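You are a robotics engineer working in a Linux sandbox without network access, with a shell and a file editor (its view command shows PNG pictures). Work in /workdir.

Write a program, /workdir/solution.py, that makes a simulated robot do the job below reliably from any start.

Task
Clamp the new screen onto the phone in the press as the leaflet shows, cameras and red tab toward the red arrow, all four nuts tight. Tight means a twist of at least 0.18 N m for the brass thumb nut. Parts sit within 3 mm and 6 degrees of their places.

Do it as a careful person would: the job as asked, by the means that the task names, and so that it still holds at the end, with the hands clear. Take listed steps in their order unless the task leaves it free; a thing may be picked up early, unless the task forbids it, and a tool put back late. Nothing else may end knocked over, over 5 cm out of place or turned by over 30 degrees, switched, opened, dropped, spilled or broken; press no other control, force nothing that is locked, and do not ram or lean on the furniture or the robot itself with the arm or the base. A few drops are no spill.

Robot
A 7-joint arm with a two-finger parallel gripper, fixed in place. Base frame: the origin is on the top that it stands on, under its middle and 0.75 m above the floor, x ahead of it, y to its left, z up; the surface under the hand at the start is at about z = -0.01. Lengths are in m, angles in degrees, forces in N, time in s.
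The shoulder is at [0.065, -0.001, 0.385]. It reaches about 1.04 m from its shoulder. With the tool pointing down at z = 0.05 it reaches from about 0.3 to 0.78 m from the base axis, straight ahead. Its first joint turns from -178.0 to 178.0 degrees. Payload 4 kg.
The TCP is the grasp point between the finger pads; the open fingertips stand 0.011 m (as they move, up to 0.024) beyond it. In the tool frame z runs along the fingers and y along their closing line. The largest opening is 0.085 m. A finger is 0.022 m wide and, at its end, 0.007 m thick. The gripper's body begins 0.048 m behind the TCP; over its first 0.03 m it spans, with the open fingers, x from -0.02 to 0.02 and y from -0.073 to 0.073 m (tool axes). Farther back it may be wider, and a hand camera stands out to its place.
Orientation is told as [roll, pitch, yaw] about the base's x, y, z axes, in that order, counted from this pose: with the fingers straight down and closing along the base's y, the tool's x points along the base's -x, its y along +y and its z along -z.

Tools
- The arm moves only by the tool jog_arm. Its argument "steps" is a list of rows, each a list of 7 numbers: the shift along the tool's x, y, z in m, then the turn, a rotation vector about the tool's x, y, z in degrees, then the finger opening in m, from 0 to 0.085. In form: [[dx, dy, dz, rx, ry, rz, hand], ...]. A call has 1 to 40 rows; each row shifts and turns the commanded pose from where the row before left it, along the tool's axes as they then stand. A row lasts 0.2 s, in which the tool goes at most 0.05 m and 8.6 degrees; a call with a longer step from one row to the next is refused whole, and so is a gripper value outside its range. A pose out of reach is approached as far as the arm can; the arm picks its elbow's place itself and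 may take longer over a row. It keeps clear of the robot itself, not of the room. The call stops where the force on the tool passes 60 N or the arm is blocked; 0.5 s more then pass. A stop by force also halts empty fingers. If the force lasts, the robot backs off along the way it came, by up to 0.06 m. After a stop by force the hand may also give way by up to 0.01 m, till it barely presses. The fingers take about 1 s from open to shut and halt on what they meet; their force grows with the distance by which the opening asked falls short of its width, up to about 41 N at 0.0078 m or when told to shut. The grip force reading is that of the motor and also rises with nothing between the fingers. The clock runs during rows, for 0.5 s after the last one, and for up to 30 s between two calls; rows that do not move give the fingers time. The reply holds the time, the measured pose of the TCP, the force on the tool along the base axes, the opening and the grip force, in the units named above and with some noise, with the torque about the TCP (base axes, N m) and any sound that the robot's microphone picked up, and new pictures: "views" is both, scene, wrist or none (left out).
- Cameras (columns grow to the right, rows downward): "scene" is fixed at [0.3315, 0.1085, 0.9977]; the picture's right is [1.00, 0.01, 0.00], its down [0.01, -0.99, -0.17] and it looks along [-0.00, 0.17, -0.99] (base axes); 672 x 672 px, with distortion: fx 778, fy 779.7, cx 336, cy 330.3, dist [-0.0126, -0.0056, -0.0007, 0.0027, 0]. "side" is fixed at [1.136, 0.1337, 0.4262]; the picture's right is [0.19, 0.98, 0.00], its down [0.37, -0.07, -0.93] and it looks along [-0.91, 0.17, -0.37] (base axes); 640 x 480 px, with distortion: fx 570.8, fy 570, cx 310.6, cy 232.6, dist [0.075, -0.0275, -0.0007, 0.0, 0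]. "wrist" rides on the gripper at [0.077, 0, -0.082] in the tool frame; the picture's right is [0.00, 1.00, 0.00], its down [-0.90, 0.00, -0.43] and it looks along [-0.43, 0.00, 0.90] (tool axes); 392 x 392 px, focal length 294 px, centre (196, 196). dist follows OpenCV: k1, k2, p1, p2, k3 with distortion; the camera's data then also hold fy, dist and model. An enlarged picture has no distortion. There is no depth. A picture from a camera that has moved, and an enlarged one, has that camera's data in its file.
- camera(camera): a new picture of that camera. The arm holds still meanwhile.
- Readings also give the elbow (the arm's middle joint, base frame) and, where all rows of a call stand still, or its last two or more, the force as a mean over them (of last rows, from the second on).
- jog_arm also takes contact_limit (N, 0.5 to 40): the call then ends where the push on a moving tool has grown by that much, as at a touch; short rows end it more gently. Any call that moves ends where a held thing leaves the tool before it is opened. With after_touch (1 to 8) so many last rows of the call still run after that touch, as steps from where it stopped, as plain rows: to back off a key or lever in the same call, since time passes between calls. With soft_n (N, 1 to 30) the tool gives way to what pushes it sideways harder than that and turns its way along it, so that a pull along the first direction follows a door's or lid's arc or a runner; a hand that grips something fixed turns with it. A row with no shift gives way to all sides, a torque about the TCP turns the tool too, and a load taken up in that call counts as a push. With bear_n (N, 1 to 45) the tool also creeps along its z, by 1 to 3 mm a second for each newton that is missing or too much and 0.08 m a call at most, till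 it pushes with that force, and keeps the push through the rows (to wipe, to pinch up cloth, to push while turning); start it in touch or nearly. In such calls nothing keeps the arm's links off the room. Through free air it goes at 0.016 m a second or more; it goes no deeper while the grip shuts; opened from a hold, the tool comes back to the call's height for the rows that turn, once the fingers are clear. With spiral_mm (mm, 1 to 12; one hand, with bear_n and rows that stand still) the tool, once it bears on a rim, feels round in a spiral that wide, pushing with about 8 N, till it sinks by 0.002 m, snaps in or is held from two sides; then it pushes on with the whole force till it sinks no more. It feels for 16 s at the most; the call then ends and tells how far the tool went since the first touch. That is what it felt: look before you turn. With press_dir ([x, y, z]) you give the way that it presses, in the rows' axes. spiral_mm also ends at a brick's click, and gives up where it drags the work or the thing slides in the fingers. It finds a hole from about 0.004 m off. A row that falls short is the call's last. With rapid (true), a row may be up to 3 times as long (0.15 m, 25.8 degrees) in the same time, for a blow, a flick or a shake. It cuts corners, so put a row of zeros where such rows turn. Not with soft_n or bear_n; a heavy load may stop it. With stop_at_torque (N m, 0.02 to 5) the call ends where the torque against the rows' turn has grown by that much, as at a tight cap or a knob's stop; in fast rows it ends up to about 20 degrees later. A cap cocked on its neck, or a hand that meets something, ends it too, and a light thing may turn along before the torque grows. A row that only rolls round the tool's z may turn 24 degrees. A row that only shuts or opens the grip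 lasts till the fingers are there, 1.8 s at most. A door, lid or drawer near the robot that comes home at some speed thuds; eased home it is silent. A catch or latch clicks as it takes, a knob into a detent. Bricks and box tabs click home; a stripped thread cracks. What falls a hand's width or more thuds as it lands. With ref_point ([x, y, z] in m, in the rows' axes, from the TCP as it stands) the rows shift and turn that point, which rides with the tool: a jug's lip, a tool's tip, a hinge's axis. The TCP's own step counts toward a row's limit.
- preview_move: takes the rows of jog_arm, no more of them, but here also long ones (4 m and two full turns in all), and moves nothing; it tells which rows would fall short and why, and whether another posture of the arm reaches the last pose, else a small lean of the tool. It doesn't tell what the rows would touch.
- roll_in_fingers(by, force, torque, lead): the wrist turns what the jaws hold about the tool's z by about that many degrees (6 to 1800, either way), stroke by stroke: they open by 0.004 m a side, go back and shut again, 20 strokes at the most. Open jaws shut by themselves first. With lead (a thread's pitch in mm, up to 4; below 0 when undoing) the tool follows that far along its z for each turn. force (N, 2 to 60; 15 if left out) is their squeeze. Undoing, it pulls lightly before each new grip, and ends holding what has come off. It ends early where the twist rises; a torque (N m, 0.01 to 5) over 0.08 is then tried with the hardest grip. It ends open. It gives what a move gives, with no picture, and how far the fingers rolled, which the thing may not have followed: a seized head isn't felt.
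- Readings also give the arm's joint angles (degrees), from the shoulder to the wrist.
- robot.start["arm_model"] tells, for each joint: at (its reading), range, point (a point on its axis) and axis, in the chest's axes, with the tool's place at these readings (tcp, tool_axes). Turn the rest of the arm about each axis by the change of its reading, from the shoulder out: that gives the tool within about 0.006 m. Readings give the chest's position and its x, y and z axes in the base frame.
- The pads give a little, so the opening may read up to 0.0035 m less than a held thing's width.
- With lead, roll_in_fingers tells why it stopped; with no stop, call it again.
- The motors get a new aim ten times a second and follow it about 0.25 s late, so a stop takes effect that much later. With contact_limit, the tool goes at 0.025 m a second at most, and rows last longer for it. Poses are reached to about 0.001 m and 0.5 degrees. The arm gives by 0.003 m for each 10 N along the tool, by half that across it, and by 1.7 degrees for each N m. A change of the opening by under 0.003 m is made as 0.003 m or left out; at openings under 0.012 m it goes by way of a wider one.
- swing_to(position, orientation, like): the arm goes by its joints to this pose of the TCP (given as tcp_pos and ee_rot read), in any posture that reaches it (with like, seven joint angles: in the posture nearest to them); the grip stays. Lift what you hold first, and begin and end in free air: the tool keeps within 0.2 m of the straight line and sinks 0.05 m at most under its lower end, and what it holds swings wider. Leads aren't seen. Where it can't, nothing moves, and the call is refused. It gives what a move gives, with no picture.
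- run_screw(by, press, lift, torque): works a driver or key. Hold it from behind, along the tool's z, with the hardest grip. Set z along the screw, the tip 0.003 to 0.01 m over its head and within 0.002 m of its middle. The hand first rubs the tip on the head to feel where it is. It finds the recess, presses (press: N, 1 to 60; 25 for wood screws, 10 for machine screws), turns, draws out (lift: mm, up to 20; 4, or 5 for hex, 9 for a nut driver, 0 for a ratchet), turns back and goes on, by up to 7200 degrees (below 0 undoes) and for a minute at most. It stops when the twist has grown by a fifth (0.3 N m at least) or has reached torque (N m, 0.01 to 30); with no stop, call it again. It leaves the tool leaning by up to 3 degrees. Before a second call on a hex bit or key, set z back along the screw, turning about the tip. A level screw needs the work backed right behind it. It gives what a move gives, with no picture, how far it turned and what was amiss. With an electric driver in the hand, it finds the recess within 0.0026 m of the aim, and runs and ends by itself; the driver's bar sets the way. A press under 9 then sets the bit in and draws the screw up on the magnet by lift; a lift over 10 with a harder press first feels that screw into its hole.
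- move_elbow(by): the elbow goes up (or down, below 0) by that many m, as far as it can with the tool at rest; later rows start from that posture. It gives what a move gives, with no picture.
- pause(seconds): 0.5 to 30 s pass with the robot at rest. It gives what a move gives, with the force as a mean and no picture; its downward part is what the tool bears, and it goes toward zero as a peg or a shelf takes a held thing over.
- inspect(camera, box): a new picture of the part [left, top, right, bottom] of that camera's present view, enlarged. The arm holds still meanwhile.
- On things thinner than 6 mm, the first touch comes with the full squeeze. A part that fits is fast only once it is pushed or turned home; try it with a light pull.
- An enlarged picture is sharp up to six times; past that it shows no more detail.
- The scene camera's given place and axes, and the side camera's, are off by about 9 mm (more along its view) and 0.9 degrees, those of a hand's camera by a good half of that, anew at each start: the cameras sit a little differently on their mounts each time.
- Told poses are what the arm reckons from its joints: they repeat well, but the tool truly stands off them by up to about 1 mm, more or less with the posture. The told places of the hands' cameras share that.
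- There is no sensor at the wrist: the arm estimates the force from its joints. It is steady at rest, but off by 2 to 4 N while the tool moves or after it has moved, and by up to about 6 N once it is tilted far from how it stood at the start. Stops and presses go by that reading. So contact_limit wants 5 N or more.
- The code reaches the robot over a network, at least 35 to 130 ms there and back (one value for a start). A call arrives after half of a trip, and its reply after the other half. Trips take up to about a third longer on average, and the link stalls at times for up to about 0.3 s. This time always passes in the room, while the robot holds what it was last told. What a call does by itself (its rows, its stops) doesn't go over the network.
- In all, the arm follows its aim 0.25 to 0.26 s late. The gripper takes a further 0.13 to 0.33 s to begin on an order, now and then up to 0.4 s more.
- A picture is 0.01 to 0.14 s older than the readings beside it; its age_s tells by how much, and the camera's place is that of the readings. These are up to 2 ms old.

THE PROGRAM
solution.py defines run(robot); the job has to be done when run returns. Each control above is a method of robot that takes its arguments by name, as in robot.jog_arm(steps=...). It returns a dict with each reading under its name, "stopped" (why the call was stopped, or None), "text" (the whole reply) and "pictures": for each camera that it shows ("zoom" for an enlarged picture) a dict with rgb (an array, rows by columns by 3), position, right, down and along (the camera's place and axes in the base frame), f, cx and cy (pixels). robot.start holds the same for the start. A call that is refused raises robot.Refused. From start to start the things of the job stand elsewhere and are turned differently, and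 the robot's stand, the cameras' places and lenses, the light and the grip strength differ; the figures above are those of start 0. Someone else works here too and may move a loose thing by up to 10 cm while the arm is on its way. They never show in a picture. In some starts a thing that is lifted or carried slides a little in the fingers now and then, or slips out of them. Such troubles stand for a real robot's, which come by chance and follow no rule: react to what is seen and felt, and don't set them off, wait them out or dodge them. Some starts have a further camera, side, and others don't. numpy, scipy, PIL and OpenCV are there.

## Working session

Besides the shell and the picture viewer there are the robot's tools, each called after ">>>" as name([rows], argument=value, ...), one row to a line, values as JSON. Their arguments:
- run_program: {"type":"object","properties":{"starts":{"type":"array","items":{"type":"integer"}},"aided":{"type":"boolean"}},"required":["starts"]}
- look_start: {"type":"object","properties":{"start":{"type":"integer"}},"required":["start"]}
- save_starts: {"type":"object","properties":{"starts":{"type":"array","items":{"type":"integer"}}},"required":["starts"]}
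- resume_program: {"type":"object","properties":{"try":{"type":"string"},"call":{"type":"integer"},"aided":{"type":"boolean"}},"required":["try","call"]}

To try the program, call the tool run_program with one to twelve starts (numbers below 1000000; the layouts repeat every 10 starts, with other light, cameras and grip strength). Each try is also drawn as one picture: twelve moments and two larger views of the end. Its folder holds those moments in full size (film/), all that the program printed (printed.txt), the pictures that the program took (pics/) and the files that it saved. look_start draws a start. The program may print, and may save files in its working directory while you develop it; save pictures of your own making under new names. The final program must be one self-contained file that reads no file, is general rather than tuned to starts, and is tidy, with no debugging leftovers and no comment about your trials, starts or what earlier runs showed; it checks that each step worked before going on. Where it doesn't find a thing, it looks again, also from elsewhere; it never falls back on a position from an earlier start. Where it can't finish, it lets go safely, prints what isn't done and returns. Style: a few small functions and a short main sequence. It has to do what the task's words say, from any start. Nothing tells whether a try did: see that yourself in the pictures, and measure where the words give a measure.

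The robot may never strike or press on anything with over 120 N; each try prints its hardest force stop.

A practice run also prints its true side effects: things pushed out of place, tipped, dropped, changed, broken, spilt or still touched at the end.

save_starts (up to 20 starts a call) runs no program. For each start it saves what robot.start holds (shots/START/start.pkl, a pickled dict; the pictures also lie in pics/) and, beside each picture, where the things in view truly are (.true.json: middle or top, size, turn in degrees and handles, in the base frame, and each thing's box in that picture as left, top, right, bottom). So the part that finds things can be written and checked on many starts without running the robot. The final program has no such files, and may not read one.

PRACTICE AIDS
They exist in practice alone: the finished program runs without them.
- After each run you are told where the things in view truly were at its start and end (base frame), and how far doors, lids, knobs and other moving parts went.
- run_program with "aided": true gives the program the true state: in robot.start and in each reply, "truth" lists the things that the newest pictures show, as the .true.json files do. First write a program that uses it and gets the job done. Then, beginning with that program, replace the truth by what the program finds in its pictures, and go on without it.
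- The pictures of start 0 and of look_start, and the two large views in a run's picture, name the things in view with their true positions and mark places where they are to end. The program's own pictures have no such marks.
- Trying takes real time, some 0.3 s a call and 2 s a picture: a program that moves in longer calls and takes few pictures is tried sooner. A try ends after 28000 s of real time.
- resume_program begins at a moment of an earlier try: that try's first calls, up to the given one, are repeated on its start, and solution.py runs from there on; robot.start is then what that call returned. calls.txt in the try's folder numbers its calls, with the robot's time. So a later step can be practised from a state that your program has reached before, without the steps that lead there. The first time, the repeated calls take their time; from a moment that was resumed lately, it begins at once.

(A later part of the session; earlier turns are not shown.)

```bash
cd /workdir && cat src/g_bench.py
```

```text
# ---------------------------------------------------------------- finding and taking parts

LOOKOUTS = [(-0.21, -0.02), (0, -0.13), (0, 0.1), (0.22, -0.03)]    # in the press's frame
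LEAFLET_Y = 0.18                                                    # the leaflet stands beyond
STAND_X, STAND_Y = 0.145, 0.23                                      # the robot's stand overhangs the table so far
FALLEN_TILTS = [(0, 0), (13, 0), (-13, 0), (26, 0), (-26, 0), (0, 25), (0, -25)]    # pitch, roll
FALLEN_LIFTS = range(-10, 60, 13)                                   # mm
CLOSE_TILTS = [(0, 0), (6, 0), (-6, 0), (0, 12), (0, -12), (12, 0), (-12, 0), (0, 24), (0, -24)]
GRASP_SHIFTS = [(0, 0), (0, 5), (0, 10), (10, 10), (-12, 0), (18, 15), (-25, 0), (20, 25), (30, 0), (-40, 0),
                (45, 10), (45, 25)]                                 # mm along the part, lean


class Bench:
    """The press and what is known of the things round it."""

    def __init__(self, arm, press):
        self.arm, self.press = arm, press
        self.table = press[2, 3] - BED_HEIGHT
        self.clear = self.table + 0.13          # a height at which the tool passes over everything
        self.latest = press @ frame(x=-0.1)     # where the next search begins
        self.fitted = []                        # kind and pose of each part that is in its place
        self.vacated = []                       # kind and pose of each part as it lay on its rails
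        self.missed = []                        # where the present part could not be taken
        self.felt = []                          # where the fingertips met something as they went for it

    def travel(self, goal):
        self.arm.travel(goal, self.clear)

    def laid_out_height(self, kind):
        return self.table + kind.rest + kind.thickness

    def is_laid_out(self, kind, pose):
        return abs(pose[2, 3] - self.laid_out_height(kind)) < 4 * MM and tilt_of(pose) < 3

    def is_loose(self, kind, pose, margin=6 * MM):
        """Whether a pose is that of a part over the table, and neither fitted nor drawn on the leaflet."""
        return (pose is not None and (inv(self.press) @ pose)[1, 3] < LEAFLET_Y
                and corners(kind, pose)[:, 2].min() > self.table - margin
                and not any(other is kind and apart(pose, place) < 0.012 for other, place in self.fitted))

    def misses_at(self, pose):
        return sum(apart(pose, other) < 0.015 for other in self.missed)

    def obstacles(self, loose):
        """Points on the press, on the fitted parts and on the given loose ones."""
        return np.vstack([carry(self.press, STUD_POINTS), carry(self.press, PRESS_EDGES[:, :3]), *self.felt,
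                          *(carry(pose, kind.edges[:, :3]) for kind, pose in self.fitted + loose)])


def corners(kind, pose):
    return box_corners(pose, kind.length / 2, kind.width / 2)


def under_stand(kind, pose):
    ends = corners(kind, pose)
    x, y, _ = np.linspace(ends[:2], ends[2:]).T
    return np.any((x < STAND_X) & (np.abs(y) < STAND_Y))


def outward(pose, by):
    """A pose shifted straight away from the robot."""
    return frame(*by * pose[:2, 3] / np.linalg.norm(pose[:2, 3])) @ pose


def look_closely(arm, kind, guess):
    """The pose of a part that lies near a guess, or None, from a new enlarged picture."""
    view = arm.close_view(raised(guess, 4 * MM), kind.length / 2 + 0.02, kind.width / 2 + 0.02)
    level, level_share = fit_part(view, kind, [raised(levelled(guess), z * MM) for z in (0, -3, 3)], askew=False)
    if level_share > 0.85:
        return level
    pose, share = fit_part(view, kind, [raised(guess, z * MM) @ frame(0, 0, 0, 0, *tilt)
                                        for tilt in CLOSE_TILTS for z in (0, 6, -6, 12, 18)], askew=True)
    if level_share > max(0.75, share - 0.08):
        return level
    return pose if share > 0.7 else None


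def search(bench, kind, fallen):
    """Poses of the loose parts of a kind, the least missed and nearest first, from the first lookout that shows any."""
    arm = bench.arm
    spots = sorted((bench.press @ frame(*spot) for spot in LOOKOUTS), key=lambda spot: apart(spot, bench.latest))
    if fallen:
        spots.insert(0, frame(*bench.latest[:2, 3], bench.press[2, 3], yaw_of(bench.press)))
    arm.rise(bench.clear)
    arm.straighten()
    for turn, spot in itertools.product((0, 35, -35), spots):
        lookout = viewpoint(spot, yaw_of(spot) + turn, 0.29)
        if not arm.reaches(lookout):
            continue
        bench.travel(lookout)
        lies = (FALLEN_TILTS, FALLEN_LIFTS) if fallen or turn else ()
        rough = locate(arm.view(), kind, at_height(spot, bench.laid_out_height(kind)), 0.2, *lies)
        exact = [look_closely(arm, kind, pose) for pose in rough if bench.is_loose(kind, pose, margin=0.02)]
        found = [pose for pose in exact if bench.is_loose(kind, pose) and bench.misses_at(pose) < 4]
        if found:
            return sorted(found, key=lambda pose: (bench.misses_at(pose), apart(pose, bench.press)))
    raise Lost(f"no loose {kind.name} was found")


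def grasp(kind, turn=0, offset=0, lean=0):
    """The tool's pose in a part's frame, turned, shifted along the part (mm) and leaning toward the camera."""
    depth = kind.bite - 0.011 * np.sin(np.radians(abs(lean)))
    return (frame(yaw=turn) @ frame(x=offset * MM, z=-depth, pitch=lean)
            @ frame(z=fingertip_lead(kind.width)) @ DOWNWARD)


def suits_press(hold):
    """Whether fingers that hold a part so pass between the studs."""
    return np.abs(carry(inv(hold), [[0, 0, 0.02], [0, 0, -0.03]])[:, 0]).max() < 0.013


def hand_clears(bench, kind, tool, obstacles):
    """Whether the open hand can be lowered to a pose past the obstacles and the leaflet."""
    x, y, z = carry(inv(tool), obstacles).T
    height = fingertip_lead(kind.width) - z
    beyond = np.abs(y) - kind.width / 2
    least_bite = min(kind.thickness - 2.5 * MM, 6 * MM)
    touched = ((height > kind.bite - least_bite) & (beyond > -4 * MM)
               & (beyond < np.interp(height, [0, 0.02, 0.045], [0.0135, 0.018, 0.041]))
               & (np.abs(x) < np.interp(height, [0.035, 0.045], [0.016, 0.023])))
    return not touched.any() and carry(inv(bench.press) @ tool, [0.1, 0, -0.08])[1] < LEAFLET_Y + 0.02


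def within_reach(bench, tool):
    """Whether the tool can be lowered to a pose, with a margin downward and toward the robot's base."""
    return bench.arm.reaches(at_height(tool, bench.clear), tool, raised(outward(tool, -4 * MM), -4 * MM))


def choose_grasp(bench, kind, part, others):
    """The most central, upright and untwisted way to take a part that the arm has room for."""
    turns = sorted(range(0, 360, 15 if kind is NUT else 180),
                   key=lambda turn: abs(wrap(yaw_of(part) + turn - yaw_of(bench.press))))
    ways = [grasp(kind, turn, *shift) for turn in turns for shift in GRASP_SHIFTS[:1 if kind is NUT else None]]
    obstacles = bench.obstacles([(kind, other) for other in others])
    for way in sorted(ways, key=lambda way: not suits_press(inv(way))):
        if hand_clears(bench, kind, part @ way, obstacles) and within_reach(bench, part @ way):
            return way
    raise Trouble(f"the {kind.name} is out of reach")


def hover_over(bench, kind, part, others):
    """Bring the open hand over a part and measure it from there; returns its pose and the grasp."""
    for _ in range(3):
        way = choose_grasp(bench, kind, part, others)
        if kind is NUT:
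            part, way = part @ frame(yaw=yaw_of(way)), grasp(NUT)
        bench.travel(part @ frame(z=kind.bite + 0.02) @ way)
        guess, part = part, look_closely(bench.arm, kind, part)
        if not bench.is_loose(kind, part):
            break
        if np.abs(corners(kind, part) - corners(kind, guess)).max() < 4 * MM:
            return part, way
    raise Trouble(f"the {kind.name} is not where it was seen")


def reach_down(bench, kind, part, way):
    """Feel with the open fingers how deep they can go round a part; returns the grasp that this allows."""
    arm = bench.arm
    swing = fingertip_lead(kind.width) - fingertip_lead(arm.opening)
    arm.move(part @ frame(z=kind.bite + 0.004) @ way, step=0.01)
    if not arm.lower(part @ frame(z=-swing) @ way):
        short = (inv(part) @ arm.pose)[2, 3] - way[2, 3] + swing + 0.5 * MM
        if short > kind.bite - 1.5 * MM:
            bench.felt.append(box_corners(arm.pose @ frame(z=fingertip_lead(arm.opening)), 0, arm.opening / 2))
            raise Trouble(f"the fingers met something on the way to the {kind.name}")
        way = frame(z=max(0, short)) @ way
    arm.move(part @ way)
    return way


def pick_up(bench, kind, part, others):
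    """Take a part and lift it a little, out from under the robot's stand; returns its pose in the tool frame."""
    arm = bench.arm
    arm.opening = kind.width + 0.010
    part, way = hover_over(bench, kind, part, others)
    way = reach_down(bench, kind, part, way)
    arm.grip(0)
    if not arm.holds(kind):
        raise Trouble(f"the fingers missed the {kind.name}")
    if kind.rest and bench.is_laid_out(kind, part):
        bench.vacated.append((kind, part))
    hold = inv(way) @ frame(x=-(inv(part) @ arm.pose @ inv(way))[0, 3])
    if under_stand(kind, part):
        arm.rise(arm.aim[2, 3] + 0.02)
        part = arm.aim @ hold
        while under_stand(kind, part):
            part = outward(part, 0.01)
        arm.move(part @ inv(hold), step=0.015)
    return hold


def let_go(bench, kind):
    bench.arm.grip(kind.width + 0.009)
    bench.arm.rise(bench.clear)


def put_down(bench, kind):
    """Lower what the fingers hold till it rests on something, and let go."""
    if bench.arm.holds(kind):
        bench.arm.lower(at_height(bench.arm.aim, bench.table), step=3 * MM)
    let_go(bench, kind)


def go_aside(bench, kind, hold, source):
    """Carry the held part over vacated rails where it can be taken by its middle, else over where it lay."""
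    rails = (raised(pose, kind.thickness - other.thickness) @ frame(yaw=turn)
             for other, pose in reversed(bench.vacated) if other.width == kind.width for turn in (0, 180))
    spot = next((spot for spot in rails if not under_stand(kind, spot) and within_reach(bench, spot @ inv(hold))
                 and within_reach(bench, spot @ grasp(kind, lean=5))), source)
    bench.travel(raised(spot @ inv(hold), 0.015))


# ---------------------------------------------------------------- putting parts in the press

NUDGES = [(0, 0), (0, 0), (-1, 0), (1, 0), (0, 1), (0, -1), (-2, 0), (2, 0)]    # in steps of 0.8 mm


def measure_hold(arm, kind, hold):
    """A held part's pose in the tool frame: it can slide and swing between the flat fingers."""
    if not arm.holds(kind):
        raise Trouble(f"the {kind.name} slipped out")
    view = arm.close_view(arm.pose @ hold, kind.length / 2 + 0.016, kind.width / 2 + 0.016)
    squeeze = arm.reading["width"] / kind.width if kind in (CUSHION, PAD) else 1
    guesses = [arm.pose @ hold @ frame(z=z * MM, pitch=pitch)
               for pitch in ([0] if kind is NUT else [0, 6, -6, 12, -12, 18, -18]) for z in (0, -4, -8, 4)]
    seen, share = best_fit(view, guesses, kind.edges * [1, squeeze, 1, 1, 1, 1],
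                           [3, 0.7, 5, *([0.02, 0.02] if kind is NUT else [0.3, 3]), 0.02])
    if share < 0.65:
        raise Trouble(f"the {kind.name} has shifted in the fingers")
    return inv(arm.pose) @ seen


def easiest(bench, kind, hold, place):
    """Of the ways round that a part may lie in its place, the one that twists the wrist least."""
    turns = {NUT: range(0, 360, 90), PHONE: [0], SCREEN: [0]}.get(kind, [0, 180])
    return min((place @ frame(yaw=turn) for turn in turns),
               key=lambda pose: abs(bench.arm.wrist_angle(pose @ inv(hold))))


def bring_over(bench, kind, hold, place):
    """Carry the held part over its place, low: flat parts come in between the studs if they can."""
    arm = bench.arm
    x = (inv(bench.press) @ arm.pose @ hold)[0, 3]
    if kind in (BAR, NUT) or abs(x) < 0.13:
        over = at_height(place, bench.press[2, 3] + STUD_TOP + 0.018 + kind.thickness) @ inv(hold)
        arm.travel(over, max(over[2, 3], arm.aim[2, 3] + 0.03))
    else:
        over = at_height(place, bench.press[2, 3] + GUIDE_TOP + 0.015 + kind.thickness) @ inv(hold)
        arm.travel(frame(*np.sign(x) * 0.13 * bench.press[:3, 0]) @ over, over[2, 3])
        arm.move(over, rest=1)


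def insert(bench, kind, hold, place):
    """Lower the held part between the guides or over the studs, till it or the fingertips land."""
    arm = bench.arm
    rim = bench.press[2, 3] + (STUD_TOP if kind in (BAR, NUT) else GUIDE_TOP)
    for nudge in NUDGES:
        hold = measure_hold(arm, kind, hold)
        if not suits_press(hold):
            raise Trouble(f"the {kind.name} has shifted in the fingers")
        goal = place @ frame(*np.multiply(nudge, 0.8 * MM))
        arm.move(at_height(goal, rim + kind.thickness + 4 * MM) @ inv(hold), step=0.01)
        arm.lower(raised(goal, -1.5 * MM) @ inv(hold), step=2.5 * MM, force=9)
        hold = measure_hold(arm, kind, hold)
        heights = corners(kind, arm.pose @ hold)[:, 2]
        tips_below = max(0, fingertip_lead(kind.width) - hold[2, 3] - kind.thickness)
        if heights.max() < place[2, 3] + tips_below + 3 * MM and np.ptp(heights) < 5 * MM:
            return
        arm.rise(arm.aim[2, 3] + rim + kind.thickness + 8 * MM - heights.min())
    raise Trouble(f"the {kind.name} does not go in")


def carry_in(bench, kind, place, part, *others):
    """One try at bringing a part to its place."""
    bench.missed.append(part)
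    hold = pick_up(bench, kind, part, others)
    bench.missed, bench.felt = [], []
    source = bench.arm.pose @ hold
    try:
        if not suits_press(hold):
            raise Trouble(f"the {kind.name} could not be taken by its middle")
        place = easiest(bench, kind, hold, place)
        bring_over(bench, kind, hold, place)
        insert(bench, kind, hold, place)
    except Trouble:
        if bench.arm.holds(kind):
            go_aside(bench, kind, measure_hold(bench.arm, kind, hold), source)
        raise
    let_go(bench, kind)


def look_at(bench, kind, place):
    """The pose of the part in or near a place, or None, as seen from above."""
    bench.travel(frame(*place[:2, 3], bench.clear, yaw_of(bench.arm.aim)) @ DOWNWARD)
    return look_closely(bench.arm, kind, place)


def is_seated(kind, part, place):
    return (part is not None and apart(part, place) < 3 * MM
            and np.abs(corners(kind, part) - corners(kind, place)).max() < 3.5 * MM)


def fit(bench, kind, place):
    """Bring a part to its place, beginning anew after a miss or a slip."""
    astray = None
    for attempt in range(10):
        try:
            known = astray is not None and bench.misses_at(astray) < 3
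            parts = [astray] if known else search(bench, kind, fallen=attempt > 0)
            bench.latest = parts[0]
            carry_in(bench, kind, place, *parts)
            reason = f"the {kind.name} is not seated"
        except Lost:
            raise
        except Trouble as trouble:
            reason = trouble
            put_down(bench, kind)
        stopped_at = bench.arm.pose
        astray = look_at(bench, kind, place) if apart(stopped_at, place) < 0.06 else None
        if is_seated(kind, astray, place):
            bench.fitted.append((kind, place))
            return
        bench.latest = stopped_at
    raise Trouble(reason)


# ---------------------------------------------------------------- turning the nuts

TORQUE = 0.3        # N m, with a margin over the 0.18 asked for


def met_torque(stop):
    """Whether a roll ended at the torque asked for, or slipped at one that is safely enough."""
    slipped_at = re.search(r"([\d.]+) N m", stop)
    return "torque asked for" in stop or bool(slipped_at) and float(slipped_at[1]) >= 0.22


def turn_nut(bench, nut, by, squeeze):
    """Turn the nut at a pose clockwise by an angle or until it is tight; true if it is."""
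    arm = bench.arm
    arm.opening = NUT.width + 0.012
    way = raised(grasp(NUT), 2 * MM)
    bench.travel(raised(nut @ way, 0.02))
    turned, stop = 0.0, ""
    while by - turned > 20 and not stop:
        if not arm.lower(raised(frame(*nut[:3, 3], yaw_of(arm.aim)), -turned / 360 * PITCH * MM) @ way):
            raise Trouble("the fingers met something on the way to a nut")
        arm.take(arm.robot.roll_in_fingers(by=min(1800, by - turned), force=squeeze, torque=TORQUE, lead=PITCH))
        arm.aim, arm.opening = arm.pose, arm.reading["width"]
        turned, stop = turned + max(20, arm.reading["fingers rolled"]), arm.reading["stopped"] or ""
    arm.rise(bench.clear)
    return met_torque(stop)


def tighten_all(bench, nuts):
    """Go round the nuts at least three times, since each one eases the others, till all have been tight twice."""
    times_tight = np.zeros(len(nuts))
    for lap in range(7):
        times_tight += [turn_nut(bench, nut, 300 if times else 700, squeeze=60)
                        for nut, times in zip(nuts, times_tight)]
        if lap >= 2 and times_tight.min() >= 2:
            return
    raise Trouble("the nuts do not come tight")


# ---------------------------------------------------------------- the job

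def assemble(arm, to_do):
    press = measure_press(arm, search_press(arm))
    bench = Bench(arm, press)
    height = 0.0
    for kind in (CUSHION, PHONE, SCREEN, PAD, PLATE):
        height += kind.thickness
        fit(bench, kind, press @ frame(z=height))
        to_do.pop(0)
    height += BAR.thickness
    for x in (STUD_X, -STUD_X):
        fit(bench, BAR, press @ frame(x=x, z=height, yaw=90))
    to_do.pop(0)
    nuts = []
    free_run = (THREAD_START - height) / MM / PITCH * 360
    for side, extra in ((1, -180), (-1, 180)):
        for x in (side * STUD_X, -side * STUD_X):
            place = press @ frame(x, side * STUD_Y, THREAD_START + NUT.thickness)
            fit(bench, NUT, place)
            turn_nut(bench, place, free_run + extra, squeeze=15)
            nuts.append(at_height(place, press[2, 3] + height + NUT.thickness))
    to_do.pop(0)
    tighten_all(bench, nuts)
    bench.travel(viewpoint(press, yaw_of(press), 0.22))
    if not all(is_seated(NUT, look_closely(arm, NUT, nut), nut) for nut in nuts):
        raise Trouble("a nut is tight but not down on its bar")
    to_do.pop(0)


def withdraw(arm):
    """Set down whatever the fingers still hold, and take the hand away upward."""
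    with contextlib.suppress(Trouble, arm.robot.Refused):
        if arm.opening == 0 and arm.reading["width"] > 5 * MM:
            arm.lower(raised(arm.aim, -0.15), step=3 * MM)
        arm.grip(min(0.085, arm.reading["width"] + 0.01))
        arm.rise(0.2)


def run(robot):
    to_do = ["cushion", "phone", "screen", "pad", "plate", "bars", "nuts", "tightening"]
    arm = Arm(robot)
    try:
        assemble(arm, to_do)
    except (Trouble, robot.Refused) as trouble:
        withdraw(arm)
        print(f"Stopped because {trouble}. Not done: {', '.join(to_do)}.")
    else:
        print("The screen is clamped and all four nuts are tight.")
```

```bash
cd /workdir && ls && cat build.sh debug.py inject.py resume.py cfg.sh exp.py sm.sh lg.sh lf.sh fits.py t31.py t40.py ed.py lib.py
```

```text
__pycache__
after.py
arm0.py
arm1.py
ba0.py
build.sh
cfg.py
cfg.sh
debug.py
dev.py
e1.py
ed.py
exp.py
fits.py
gather.py
held.py
inject.py
lf.sh
lg.sh
lib.py
p1.py
pics
resume.py
runs
short.py
shots
sm.sh
solution.py
src
src_017
src_025
start0
t1.py
t10.py
t2.py
t20.py
t21.py
t22.py
t23.py
t24.py
t25.py
t26.py
t27.py
t28.py
t29.py
t3.py
t30.py
t31.py
t32.py
t33.py
t34.py
t35.py
t36.py
t37.py
t38.py
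t39.py
t4.py
t40.py
t5.py
t6.py
t7.py
t8.py
t9.py
t_model.py
t_press.py
v
#!/bin/sh
cd /workdir; cat src/[a-z]_*.py "$@" > solution.py; python3 -m py_compile solution.py && wc -l solution.py


# ================= DEV LOGGING =================
def _install():
    import pickle, functools
    np.set_printoptions(suppress=True, precision=1, linewidth=200)
    G = globals(); LOG = open('log.txt', 'w'); S = dict(arm=None, n=0, data=[]); G['_S'] = S
    def log(*a):
        t = S['arm'].reading['clock'] if S['arm'] else 0
        print(f'{t:6.1f}', *a, file=LOG, flush=True)
    G['_log'] = log
    def P(p): return f"({p[0,3]*1e3:.1f},{p[1,3]*1e3:.1f},{p[2,3]*1e3:.1f} y{yaw_of(p):.2f} t{tilt_of(p):.2f})" if p is not None else None
    def D(p): a, b = offset_of(p); return f"{a*1e3} {b}"
    def wrapf(owner, name, after):
        f = getattr(owner, name) if owner else G[name]
        @functools.wraps(f)
        def g(*a, **k):
            try: r = f(*a, **k)
            except Trouble as e:
                log('!!', name, e); raise
            after(r, *a, **k); return r
        if owner: setattr(owner, name, g)
        else: G[name] = g
    wrapf(Arm, '__init__', lambda r, s, robot: S.update(arm=s))
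    def mv(r, s, goal, step, rest=0, **o):
        log('   mv', 'L' if o else ' ', P(goal), r, D(inv(goal) @ s.pose), np.int32(s.reading['joint angles']), np.array(s.reading['wrist_force']), s.reading['width'], s.reading['stopped'] or '')
    wrapf(Arm, 'attempt', mv)
    wrapf(Arm, 'grip', lambda r, s, o: log('   grip', o, s.reading['width'], s.reading['gripper_force']))
    wrapf(Arm, 'reaches', lambda r, s, *g: r or log('   no reach', P(g[-1]), round(s.wrist_angle(g[-1]))))
    def bf(r, view, guesses, edges, give):
        pose = guesses[0]
        S['n'] += 1
        if r[1] > 0.7 or len(guesses) > 1: log('  fit', S['n'], P(r[0]), 'd', D(inv(pose) @ r[0]), f'share {r[1]:.2f}')
        if r[1] > 0.7 or len(guesses) > 1: S['data'].append(dict(n=S['n'], rgb=np.uint8(view.rgb.clip(0, 255)), pose=view.pose, told=view.told, lens=view.lens, guess=pose, fit=r[0], edges=edges, give=give, tool=S['arm'].pose))
    wrapf(None, 'best_fit', bf)
    wrapf(None, 'solve_mount', lambda r, s, p: log('MOUNT', D(r[0]), P(r[1]), [offset_of(inv(r[1]) @ t @ r[0] @ q)[0] * 1e3 for t, q in s]))
    wrapf(None, 'measure_press', lambda r, a, p: log('PRESS', P(r), D(a.mount)))
    wrapf(None, 'search', lambda r, b, k, fallen: log('FOUND', k.name, *map(P, r)))
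    wrapf(None, 'pick_up', lambda r, b, k, *a: log('PICKED', k.name, P(b.arm.pose @ r), 'hold', D(r @ DOWNWARD)))
    wrapf(None, 'insert', lambda r, b, k, h, p: log('INSERTED', k.name))
    wrapf(None, 'measure_hold', lambda r, a, k, h: log('  HOLD', D(r @ DOWNWARD), 'at', P(a.pose @ r)))
    wrapf(None, 'go_aside', lambda r, *a, **k: log('!! ASIDE'))
    wrapf(Arm, 'straighten', lambda r, s: abs(s.reading['joint angles'][4]) > 90 and log('!! FLIPPED', s.reading['joint angles']))
    wrapf(None, 'carry_in', lambda r, *a: None)
    wrapf(None, 'is_seated', lambda r, k, q, p: log('INPLACE' if r else '!! NOT IN PLACE', k.name, q is not None and D(inv(p) @ q)))
    wrapf(None, 'turn_nut', lambda r, b, n, by, squeeze: log('TURNED', D(inv(b.press) @ n)[:20], round(by), r))
    tk = Arm.take
    def take(s, r):
        tk(s, r)
        if 'fingers rolled' in r: log('  roll', P(s.pose), r['fingers rolled'], r.get('strokes'), r['width'], r['stopped'])
    Arm.take = take
    real = G['run']
    def run(robot):
        try: real(robot)
        finally:
            log('END'); pickle.dump(S['data'], open('fits.pkl', 'wb'))
    G['run'] = run
_install()


# ================= DEV: drop each part once on its way =================
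def _inject(kinds, nuts=4):
    import random
    G = globals(); S = dict(at=None, seen=set(), n=0)
    real_pick, real_fit, real_jog = G['pick_up'], G['fit'], Arm.jog
    def fit(bench, kind, place):
        S.update(armed=kind in kinds, at=None, place=place)
        real_fit(bench, kind, place)
    def pick_up(bench, kind, part, others):
        hold = real_pick(bench, kind, part, others)
        if S['armed']:
            random.seed(int(part[0, 3] * 1e7))
            S.update(armed=False, at=random.randint(1, 17 if kind not in (NUT, BAR) else 13), kind=kind)
        return hold
    def jog(arm, rows, **o):
        if S['at'] is not None and arm.opening == 0:
            k = S['at']
            if k < len(rows):
                S['at'] = None
                k = max(0, k - 2)
                rows = [r[:6] + [S['kind'].width + 0.007 if i >= k else 0] for i, r in enumerate(rows[:k + 3])]
                real_jog(arm, rows, **o)
                arm.reading['stopped'] = 'DROPPED BY HARNESS'
                _log('!! DROP', S['kind'].name, offset_of(inv(S['place']) @ arm.pose)[0] * 1e3)
                return
            S['at'] = k - len(rows)
        real_jog(arm, rows, **o)
    def let_go(bench, kind, real=G['let_go']):
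        S['at'] = None
        real(bench, kind)
    def turn_nut(bench, nut, by, squeeze):
        S['n'] += 1
        if S['n'] == nuts: raise Trouble('short run')
        return False
    G.update(fit=fit, pick_up=pick_up, let_go=let_go, turn_nut=turn_nut); Arm.jog = jog
_inject((CUSHION, PHONE, SCREEN, PAD, PLATE, BAR, NUT))


def resumed(robot, press, mount=(0,)*6, opening=None):
    r = robot.camera(camera='wrist')
    class R:
        start = {**robot.start, 'pictures': r['pictures']}
        Refused = robot.Refused
        def __getattr__(s, k): return getattr(robot, k)
    arm = Arm(R())
    m = np.eye(4); m[:3, 3] = np.array(mount[:3]) * MM; m[:3, :3] = Rotation.from_rotvec(mount[3:], degrees=True).as_matrix()
    arm.mount = m
    arm.opening = arm.reading['width'] if opening is None else opening
    return arm, Bench(arm, frame(*np.array(press[:3]) * MM, press[3]))
#!/bin/sh
python3 - "$1" <<'E2'
import re,sys
log=open(f'/workdir/runs/{sys.argv[1]}/log.txt').read()
m=re.search(r'PRESS \((.*?),(.*?),(.*?) y(.*?) t.*\) \[(.*)\] \[(.*)\]',log)
open('/workdir/cfg.py','w').write(f"\nPRESS_={tuple(map(float,m.groups()[:4]))}\nMOUNT_={tuple(map(float,(m[5]+' '+m[6]).split()))}\n")
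E2


def run(robot):
    arm, bench = resumed(robot, PRESS_, MOUNT_)
    press = bench.press
    plan, h = [], 0
    for kind in (CUSHION, PHONE, SCREEN, PAD, PLATE):
        h += kind.thickness
        plan.append((kind, press @ frame(z=h)))
    plan += [(BAR, press @ frame(x=x, z=h + .01, yaw=90)) for x in (STUD_X, -STUD_X)]
    plan += [(NUT, press @ frame(x, s * STUD_Y, THREAD_START + NUT.thickness)) for s in (1, -1) for x in (s * STUD_X, -s * STUD_X)]
    bench.fitted = plan[:FIRST]
    bench.vacated = globals().get("VACATED", [])
    for kind, place in plan[FIRST:LAST]:
        fit(bench, kind, place)
    print('done')
#!/bin/sh
# summary of troubles: sm.sh 017
for d in runs/$1_start*; do echo "== $d: $(tail -1 $d/printed.txt | cut -c1-110) t=$(tail -1 $d/log.txt | awk '{print $1}') seated=$(grep -c ' INPLACE' $d/log.txt) lowers=$(grep -c 'mv L' $d/log.txt)"; grep -E '!!' $d/log.txt | grep -v -E '!! (pick_up|insert|measure_hold|search|turn_nut short)|carry_in DROPPED|PLACE .* False' | sed -e 's/  */ /g' -e 's/carry_in //' | cut -c1-110 | head -${2:-6}; done
#!/bin/sh
# compact log: lg.sh run [grep -v pattern]
grep -v -E "^ *[0-9.]+ +(mv   .* True|grip)" runs/$1/log.txt | sed -e 's/  */ /g' -e 's/\[ /[/g' -e 's/ \]/]/g' -e 's/the force on the tool changed by as much.*/touch/' | cut -c1-${2:-170}
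#!/bin/sh
# full compact log between two clock times: lf.sh run t0 t1 [width]
sed -e 's/  */ /g' -e 's/\[ /[/g' -e 's/ \]/]/g' -e 's/the force on the tool changed by as much.*/touch/' -e 's/stopped in //' runs/$1/log.txt | awk -v a=$2 -v b=$3 '$1>=a && $1<=b' | cut -c1-${4:-150}
import sys,pickle
from lib import *
from dev import grid
class V2(View):
    def __init__(s,d): s.pose=d['pose'];s.told=d['told'];s.lens=d['lens'];s.rgb=np.float32(d['rgb'])
def loadfits(run): return {d['n']:d for d in pickle.load(open(f'runs/{run}/fits.pkl','rb'))}
def overlay(d,pose=None,Z=1):
    v=V2(d);im=cv2.resize(d['rgb'],None,fx=Z,fy=Z,interpolation=cv2.INTER_CUBIC)
    for P,c in ((d['guess'],(255,255,0)),(d['fit'] if pose is None else pose,(0,255,0))):
        for q in v.project(carry(P,d['edges'][::2,:3])): cv2.circle(im,tuple(np.int32(((q+.5)*Z-.5)*8)),6,c,-1,shift=3)
    cv2.putText(im,str(d['n']),(4,16),0,.6,(255,0,255),2)
    return im
if __name__=='__main__':
    F=loadfits(sys.argv[1]);ns=list(map(int,sys.argv[2:]))
    grid([overlay(F[n]) for n in ns],min(4,len(ns)),'v/a.png')
from fits import *
from dev import load
import glob,re
def runinfo(run):
    log=open(f'runs/{run}/log.txt').read()
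    x,y,z,yaw=map(float,re.search(r'PRESS \((.*?),(.*?),(.*?) y(.*?) ',log).groups());press=frame(x*MM,y*MM,z*MM,yaw)
    m=re.search(r'PRESS .*\) \[(.*)\] \[(.*)\]',log);M=np.eye(4);M[:3,3]=np.fromstring(m[1],sep=' ')*MM;M[:3,:3]=Rotation.from_rotvec(np.fromstring(m[2],sep=' '),degrees=True).as_matrix()
    return press,M
if __name__=='__main__':
  ims=[]
  for run,p in (('024_start23',(0.409,-0.263,0.057)),('024_start22',(0.42,0.33,0.01))):
    press,M=runinfo(run)
    fs=sorted(glob.glob(f'runs/{run}/pics/*_wrist.png'))[-12:]
    k=0
    for f in fs:
        v=View(load(f),M);q=v.project(np.array(p));r=45 if '23' in run else 90
        if (q>r).all() and (q<392-r).all() and k<4:
            k+=1;ims.append(cv2.resize(np.uint8(v.rgb[int(q[1])-r:int(q[1])+r,int(q[0])-r:int(q[0])+r]),(360,360),interpolation=cv2.INTER_CUBIC))
  grid(ims,4,'v/a.png')
from fits import *
ims=[]
for run,xy in (('031_start40',(.50,.32)),('031_start46',(.546,.256)),('031_start49',(.317,-.103)),('031_start41',(.445,-.305))):
    F=loadfits(run)
    ns=[n for n in F if F[n]['lens'][0,0]>300 and F[n]['tool'][2,3]<.11 and F[n]['give'][0]==5 and np.hypot(*(F[n]['guess'][:2,3]-xy))<.022 and len(F[n]['edges'])==len(PAD.edges)]
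    print(run,ns)
    ims+=[overlay(F[n]) for n in (ns[0],ns[-1])] if ns else []
grid(ims,4,'v/a.png')
def sub(f,*pairs):
    f='/workdir/'+f;s=open(f).read()
    for a,b in zip(pairs[::2],pairs[1::2]):
        assert s.count(a)==1,(f,a,s.count(a))
        s=s.replace(a,b)
    open(f,'w').write(s)
import glob
exec(''.join(open(f).read() for f in sorted(glob.glob('/workdir/src/[a-g]_*.py'))))
np.set_printoptions(suppress=True,precision=3,linewidth=170)
```

```bash
cd /workdir && ls -d runs/031* tries/031* 2>/dev/null; ls | head -80
```

```text
runs/031_start40
runs/031_start41
runs/031_start43
runs/031_start44
runs/031_start46
runs/031_start49
__pycache__
after.py
arm0.py
arm1.py
ba0.py
build.sh
cfg.py
cfg.sh
debug.py
dev.py
e1.py
ed.py
exp.py
fits.py
gather.py
held.py
inject.py
lf.sh
lg.sh
lib.py
p1.py
pics
resume.py
runs
short.py
shots
sm.sh
solution.py
src
src_017
src_025
start0
t1.py
t10.py
t2.py
t20.py
t21.py
t22.py
t23.py
t24.py
t25.py
t26.py
t27.py
t28.py
t29.py
t3.py
t30.py
t31.py
t32.py
t33.py
t34.py
t35.py
t36.py
t37.py
t38.py
t39.py
t4.py
t40.py
t5.py
t6.py
t7.py
t8.py
t9.py
t_model.py
t_press.py
v
```

```bash
cd /workdir && ./sm.sh 031 40 | cut -c1-130
```

```text
== runs/031_start40: Stopped because no loose orange pad was found. Not done: pad, plate, bars, nuts, tightening. t=1070.1 seated=
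 61.2 !! DROP black cushion [-130.3 0. 48.6]
 142.5 !! DROP phone [-130.3 0. 42.7]
 222.2 !! DROP new screen [-161.2 -17.8 98.8]
 222.2 !! go_aside DROPPED BY HARNESS
 302.4 !! DROP orange pad [129.9 -0.5 34.8]
 348.7 !! the fingers met something on the way to the orange pad
 403.2 !! the fingers missed the orange pad
 454.8 !! the fingers missed the orange pad
 509.6 !! the fingers missed the orange pad
 564.5 !! the fingers met something on the way to the orange pad
== runs/031_start41: Stopped because stopped in row 4: the arm was blocked (hand on something outside); the commanded pose is now 
 57.0 !! DROP black cushion [-206.2 59.4 49.1]
 134.9 !! DROP phone [-0.1 0.4 31.4]
 155.0 !! DROP new screen [-140.4 -29.9 38.5]
 238.4 !! DROP orange pad [-0.4 -0.8 33.8]
 284.4 !! the fingers missed the orange pad
== runs/031_start43: Stopped because the orange pad has shifted in the fingers. Not done: pad, plate, bars, nuts, tightening. t=91
 65.8 !! DROP black cushion [-0.2 0.2 37.5]
 84.1 !! DROP phone [-196. -57.9 43.4]
 164.3 !! DROP new screen [-33.5 -0.2 38.7]
 260.1 !! DROP orange pad [ 0.8 -0.2 33.9]
 324.1 !! ASIDE
 324.1 !! the orange pad has shifted in the fingers
 406.5 !! ASIDE
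 406.5 !! the orange pad has shifted in the fingers
 472.4 !! ASIDE
 472.4 !! the orange pad has shifted in the fingers
 547.7 !! ASIDE
 547.7 !! the orange pad has shifted in the fingers
 620.7 !! ASIDE
 620.7 !! the orange pad has shifted in the fingers
 692.2 !! ASIDE
 692.2 !! the orange pad has shifted in the fingers
 761.9 !! ASIDE
 761.9 !! the orange pad has shifted in the fingers
 831.0 !! ASIDE
 831.0 !! the orange pad has shifted in the fingers
 906.4 !! ASIDE
 906.4 !! the orange pad has shifted in the fingers
== runs/031_start44: Stopped because no loose clamp bar was found. Not done: bars, nuts, tightening. t=962.5 seated=6 lowers=22
 61.3 !! DROP black cushion [-45.4 0.3 49. ]
 139.9 !! DROP phone [ 0. 0.3 24.4]
 139.9 !! the phone slipped out
 162.4 !! DROP new screen [-25.6 -0.1 41.1]
 248.8 !! DROP orange pad [ 192. -134.5 33.7]
 320.7 !! DROP pressure plate [46.4 0.1 28.7]
 395.2 !! DROP clamp bar [ 21.5 -158.9 49.2]
 489.4 !! DROP clamp bar [ 62.1 -230.7 49.6]
== runs/031_start46: Stopped because no loose orange pad was found. Not done: pad, plate, bars, nuts, tightening. t=858.3 seated=3
 67.2 !! DROP black cushion [ 0.4 0.3 38.1]
 86.8 !! DROP phone [-32.3 -0.4 43.3]
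 167.5 !! DROP new screen [-0.3 0.5 18.3]
 167.5 !! the new screen slipped out
 196.3 !! DROP orange pad [167.4 -48.9 33.2]
 237.1 !! the fingers met something on the way to the orange pad
 283.7 !! the fingers met something on the way to the orange pad
 328.7 !! the fingers met something on the way to the orange pad
 374.2 !! the fingers met something on the way to the orange pad
== runs/031_start49: Stopped because no loose black cushion was found. Not done: cushion, phone, screen, pad, plate, bars, nuts, t
 58.3 !! DROP black cushion [-153. 19.1 48.6]
 100.1 !! the fingers met something on the way to the black cushion
 140.1 !! the fingers met something on the way to the black cushion
 181.5 !! the fingers met something on the way to the black cushion
 226.4 !! the fingers missed the black cushion
 329.1 !! the black cushion is not where it was seen
 435.4 !! the black cushion is not where it was seen
 543.1 !! the black cushion is not where it was seen
 648.1 !! the black cushion is not where it was seen
```

```bash
cd /workdir && ls runs/031_start40 runs/031_start40/film; ls runs | tail -30
```

```text
runs/031_start40:
calls.txt
film
film.png
fits.pkl
log.txt
pics
printed.txt
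solution.py

runs/031_start40/film:
00_0s.png
01_24s.png
02_53s.png
03_102s.png
04_129s.png
05_187s.png
06_221s.png
07_299s.png
08_440s.png
09_632s.png
10_837s.png
11_1070s.png
024_start20
024_start21
024_start22
024_start23
025_start24
025_start25
025_start26
025_start27
025_start28
025_start29
026_start23
027_start23
028_start20
029_start30
029_start31
029_start32
029_start33
029_start34
029_start35
029_start36
029_start37
029_start38
029_start39
030_start38
031_start40
031_start41
031_start43
031_start44
031_start46
031_start49
```

View /workdir/runs/031_start49/film/11_{}.png

```text
The path /workdir/runs/031_start49/film/11_{}.png does not exist. Please provide a valid path.
```

```bash
cd /workdir && ls runs/031_start49/film; ./lf.sh 031_start49 56 240 170 | grep -v "mv (.*True" | head -70
```

```text
00_0s.png
01_23s.png
02_45s.png
03_93s.png
04_141s.png
05_216s.png
06_325s.png
07_431s.png
08_580s.png
09_749s.png
10_947s.png
11_1127s.png
 58.3 !! DROP black cushion [-153. 19.1 48.6]
 58.3 mv (328.6,-187.0,69.3 y-44.95 t0.00) False [-23.4 -19.1 -0.1] [0.1 -0.2 -3.5] [-36 43 -6 132 47 6 -57] [0.7 0.2 -0.7] 0.0657 DROPPED BY HARNESS
 58.3 !! carry_in DROPPED BY HARNESS
 59.0 grip 0.067 0.0657 0.1
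 60.6 !! NOT IN PLACE black cushion False
 62.7 fit 13 (326.5,-113.8,58.3 y-39.99 t14.35) d [-2.1 0.8 -1.6] [4.5 -0.6 -1.] share 0.71
 62.7 fit 14 (321.5,-98.1,17.0 y-37.11 t0.82) d [-1. -0.7 -0.8] [0.6 -0.6 -1.2] share 0.93
 62.7 fit 15 (320.8,-97.7,16.3 y-36.93 t0.00) d [-0.8 -0.1 -0.7] [0. -0. 0.2] share 0.99
 62.7 FOUND black cushion (320.8,-97.7,16.3 y-36.93 t0.00)
 97.6 fit 16 (320.9,-97.8,15.2 y-37.00 t0.00) d [0.2 -0. -1.] [0. 0. -0.1] share 0.96
 100.1 mv L (320.9,-97.8,20.2 y-37.00 t0.00) False [1.2 0.2 -12.9] [-0.2 0. -0.1] [-15 50 7 137 34 -9 -50] [0.4 -1.7 1.4] 0.0688 row 4: touch
 100.1 !! pick_up the fingers met something on the way to the black cushion
 100.1 !! carry_in the fingers met something on the way to the black cushion
 100.9 grip 0.067 0.0688 1.4
 102.5 !! NOT IN PLACE black cushion False
 104.5 fit 17 (329.4,-110.5,69.5 y-32.95 t35.89) d [0. -0.5 12.2] [7.8 9.1 -0.6] share 0.79
 104.5 fit 18 (322.8,-105.0,63.6 y-36.42 t10.75) d [-1.9 0.2 5.1] [9.6 -8.2 0.2] share 0.72
 104.5 fit 19 (329.4,-110.5,69.5 y-32.95 t35.89) d [0.2 -0.4 12.3] [6.3 9.3 2.] share 0.79
 104.5 fit 20 (321.3,-97.2,15.7 y-36.96 t0.06) d [-1.1 0.5 -2.2] [-0. 0. 2.] share 0.96
 104.5 fit 21 (320.7,-97.3,16.0 y-36.94 t0.00) d [-0.4 -0.4 0.4] [0. -0. 0.] share 0.99
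 104.5 FOUND black cushion (320.7,-97.3,16.0 y-36.94 t0.00)
 137.5 fit 22 (320.9,-97.9,15.7 y-36.96 t0.01) d [0.5 -0.3 -0.3] [0. 0. -0.] share 0.98
 140.1 mv L (331.6,-105.9,22.3 y-36.96 t10.00) False [-1.4 -0.9 -12.] [-0.3 -0. 0.1] [-32 51 -11 125 28 15 -41] [0.1 -1.5 0.6] 0.0688 row 4: touch
 140.1 !! pick_up the fingers met something on the way to the black cushion
 140.1 !! carry_in the fingers met something on the way to the black cushion
 140.8 grip 0.067 0.0688 0.8
 142.4 !! NOT IN PLACE black cushion False
 144.5 fit 24 (330.9,-111.1,66.7 y-32.44 t38.25) d [0.5 -1.5 17.9] [8.2 11.4 -0.4] share 0.71
 144.5 fit 28 (321.6,-97.2,16.3 y-37.03 t0.19) d [-0.1 -0.7 -1.5] [-0.1 -0.2 -1.1] share 0.92
 144.5 fit 29 (320.9,-97.2,16.2 y-36.96 t0.00) d [-0.5 -0.5 -0.1] [0. -0. 0.1] share 0.98
 144.5 FOUND black cushion (320.9,-97.2,16.2 y-36.96 t0.00)
 179.0 fit 30 (321.3,-98.1,15.5 y-36.98 t0.02) d [0.9 -0.5 -0.8] [0. 0. -0.] share 0.99
 181.5 mv L (339.7,-112.0,22.6 y-36.98 t15.00) False [-3.3 0.2 -12.1] [-0.2 0.1 -0.2] [-36 53 -16 118 24 25 -35] [-1.4 0.7 0.3] 0.0688 row 4: touch
 181.5 !! pick_up the fingers met something on the way to the black cushion
 181.5 !! carry_in the fingers met something on the way to the black cushion
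 182.3 grip 0.067 0.0688 0.0
 183.9 !! NOT IN PLACE black cushion False
 186.0 fit 31 (328.4,-108.2,59.3 y-38.53 t15.00) d [3.8 0.1 7.7] [2.9 -1.7 0.5] share 0.72
 186.0 fit 33 (328.3,-108.0,58.7 y-38.52 t14.83) d [3.3 -0.6 7.1] [2.1 -1.6 -2.5] share 0.72
 186.0 fit 34 (331.8,-111.6,63.6 y-31.87 t40.35) d [1.6 -1. 11.1] [8.7 13.5 -0.2] share 0.74
 186.0 fit 38 (331.8,-111.6,63.7 y-31.88 t40.36) d [1.8 -1.8 11.3] [7.1 13.7 2.3] share 0.74
 186.0 fit 39 (329.5,-110.0,66.0 y-38.73 t16.77) d [-1.4 -0.3 2.] [3. -3.5 0.3] share 0.70
 186.0 fit 41 (331.6,-111.4,63.2 y-31.85 t40.16) d [1.3 -3.6 24.] [8.7 13.3 -0.2] share 0.75
 186.0 fit 43 (321.7,-97.3,17.0 y-37.05 t0.57) d [-0.1 -0.3 -0.9] [0.4 -0.4 1.9] share 0.92
 186.0 fit 44 (320.8,-97.2,16.4 y-36.96 t0.00) d [-0.7 -0.4 -0.5] [0. -0. 0.1] share 0.98
 186.0 FOUND black cushion (320.8,-97.2,16.4 y-36.96 t0.00)
 186.0 no reach (314.3,-94.0,21.5 y143.04 t10.00) 155
 220.6 fit 45 (320.7,-97.7,15.3 y-37.00 t0.00) d [0.2 -0.5 -1.1] [0. -0. -0.] share 0.95
 223.2 mv L (300.7,-82.7,20.3 y-37.00 t0.00) False [0.1 -0.3 -9.6] [-0.1 0. -0.1] [-10 52 11 142 34 -16 -52] [1.1 -2.3 -1.6] 0.0684 row 4: touch
 226.4 grip 0 0.0189 37.2
 226.4 !! pick_up the fingers missed the black cushion
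 226.4 !! carry_in the fingers missed the black cushion
 228.7 grip 0.067 0.0672 0.1
 230.2 mv (300.8,-82.6,129.8 y-36.97 t0.00) False [-0.1 -5.1 -13.] [0. 0.2 -0.5] [-29 28 -15 140 32 13 -51] [0.6 -0.7 -1.] 0.0672 
 231.0 !! NOT IN PLACE black cushion False
 233.1 fit 46 (324.0,-108.5,28.2 y-29.36 t33.37) d [-1.4 -1.2 10.] [7.1 6.7 0.1] share 0.77
 233.1 fit 47 (317.9,-106.6,56.9 y-33.33 t12.22) d [0.6 -0.3 3.5] [5. -1.8 -0.3] share 0.74
 233.1 fit 48 (318.1,-106.3,56.8 y-33.23 t11.11) d [0.3 1.3 3.3] [0.6 -1.9 -3.2] share 0.74
 233.1 fit 49 (322.8,-112.8,69.6 y-29.58 t31.49) d [0.5 -1.2 7.7] [7.7 4.6 0.] share 0.74
 233.1 fit 50 (318.3,-106.7,44.6 y-34.39 t14.31) d [-3.1 -0.7 -3.6] [2.4 -1.1 -1.4] share 0.76
 233.1 fit 51 (318.2,-106.4,43.1 y-34.35 t13.79) d [2.9 -1.1 6.9] [2.4 -0.6 -1.3] share 0.77
 233.1 fit 52 (317.9,-106.7,56.9 y-33.32 t12.61) d [-2.1 0.3 -6.7] [5.1 -14.4 0.3] share 0.74
 233.1 fit 53 (317.1,-102.0,14.9 y-33.06 t0.34) d [-2.7 -0.6 2.4] [-0. -12.7 -0.1] share 0.94
 233.1 fit 54 (316.6,-102.2,15.7 y-33.03 t0.00) d [-0.3 -0.4 0.8] [0. 0. 0.] share 0.95
```

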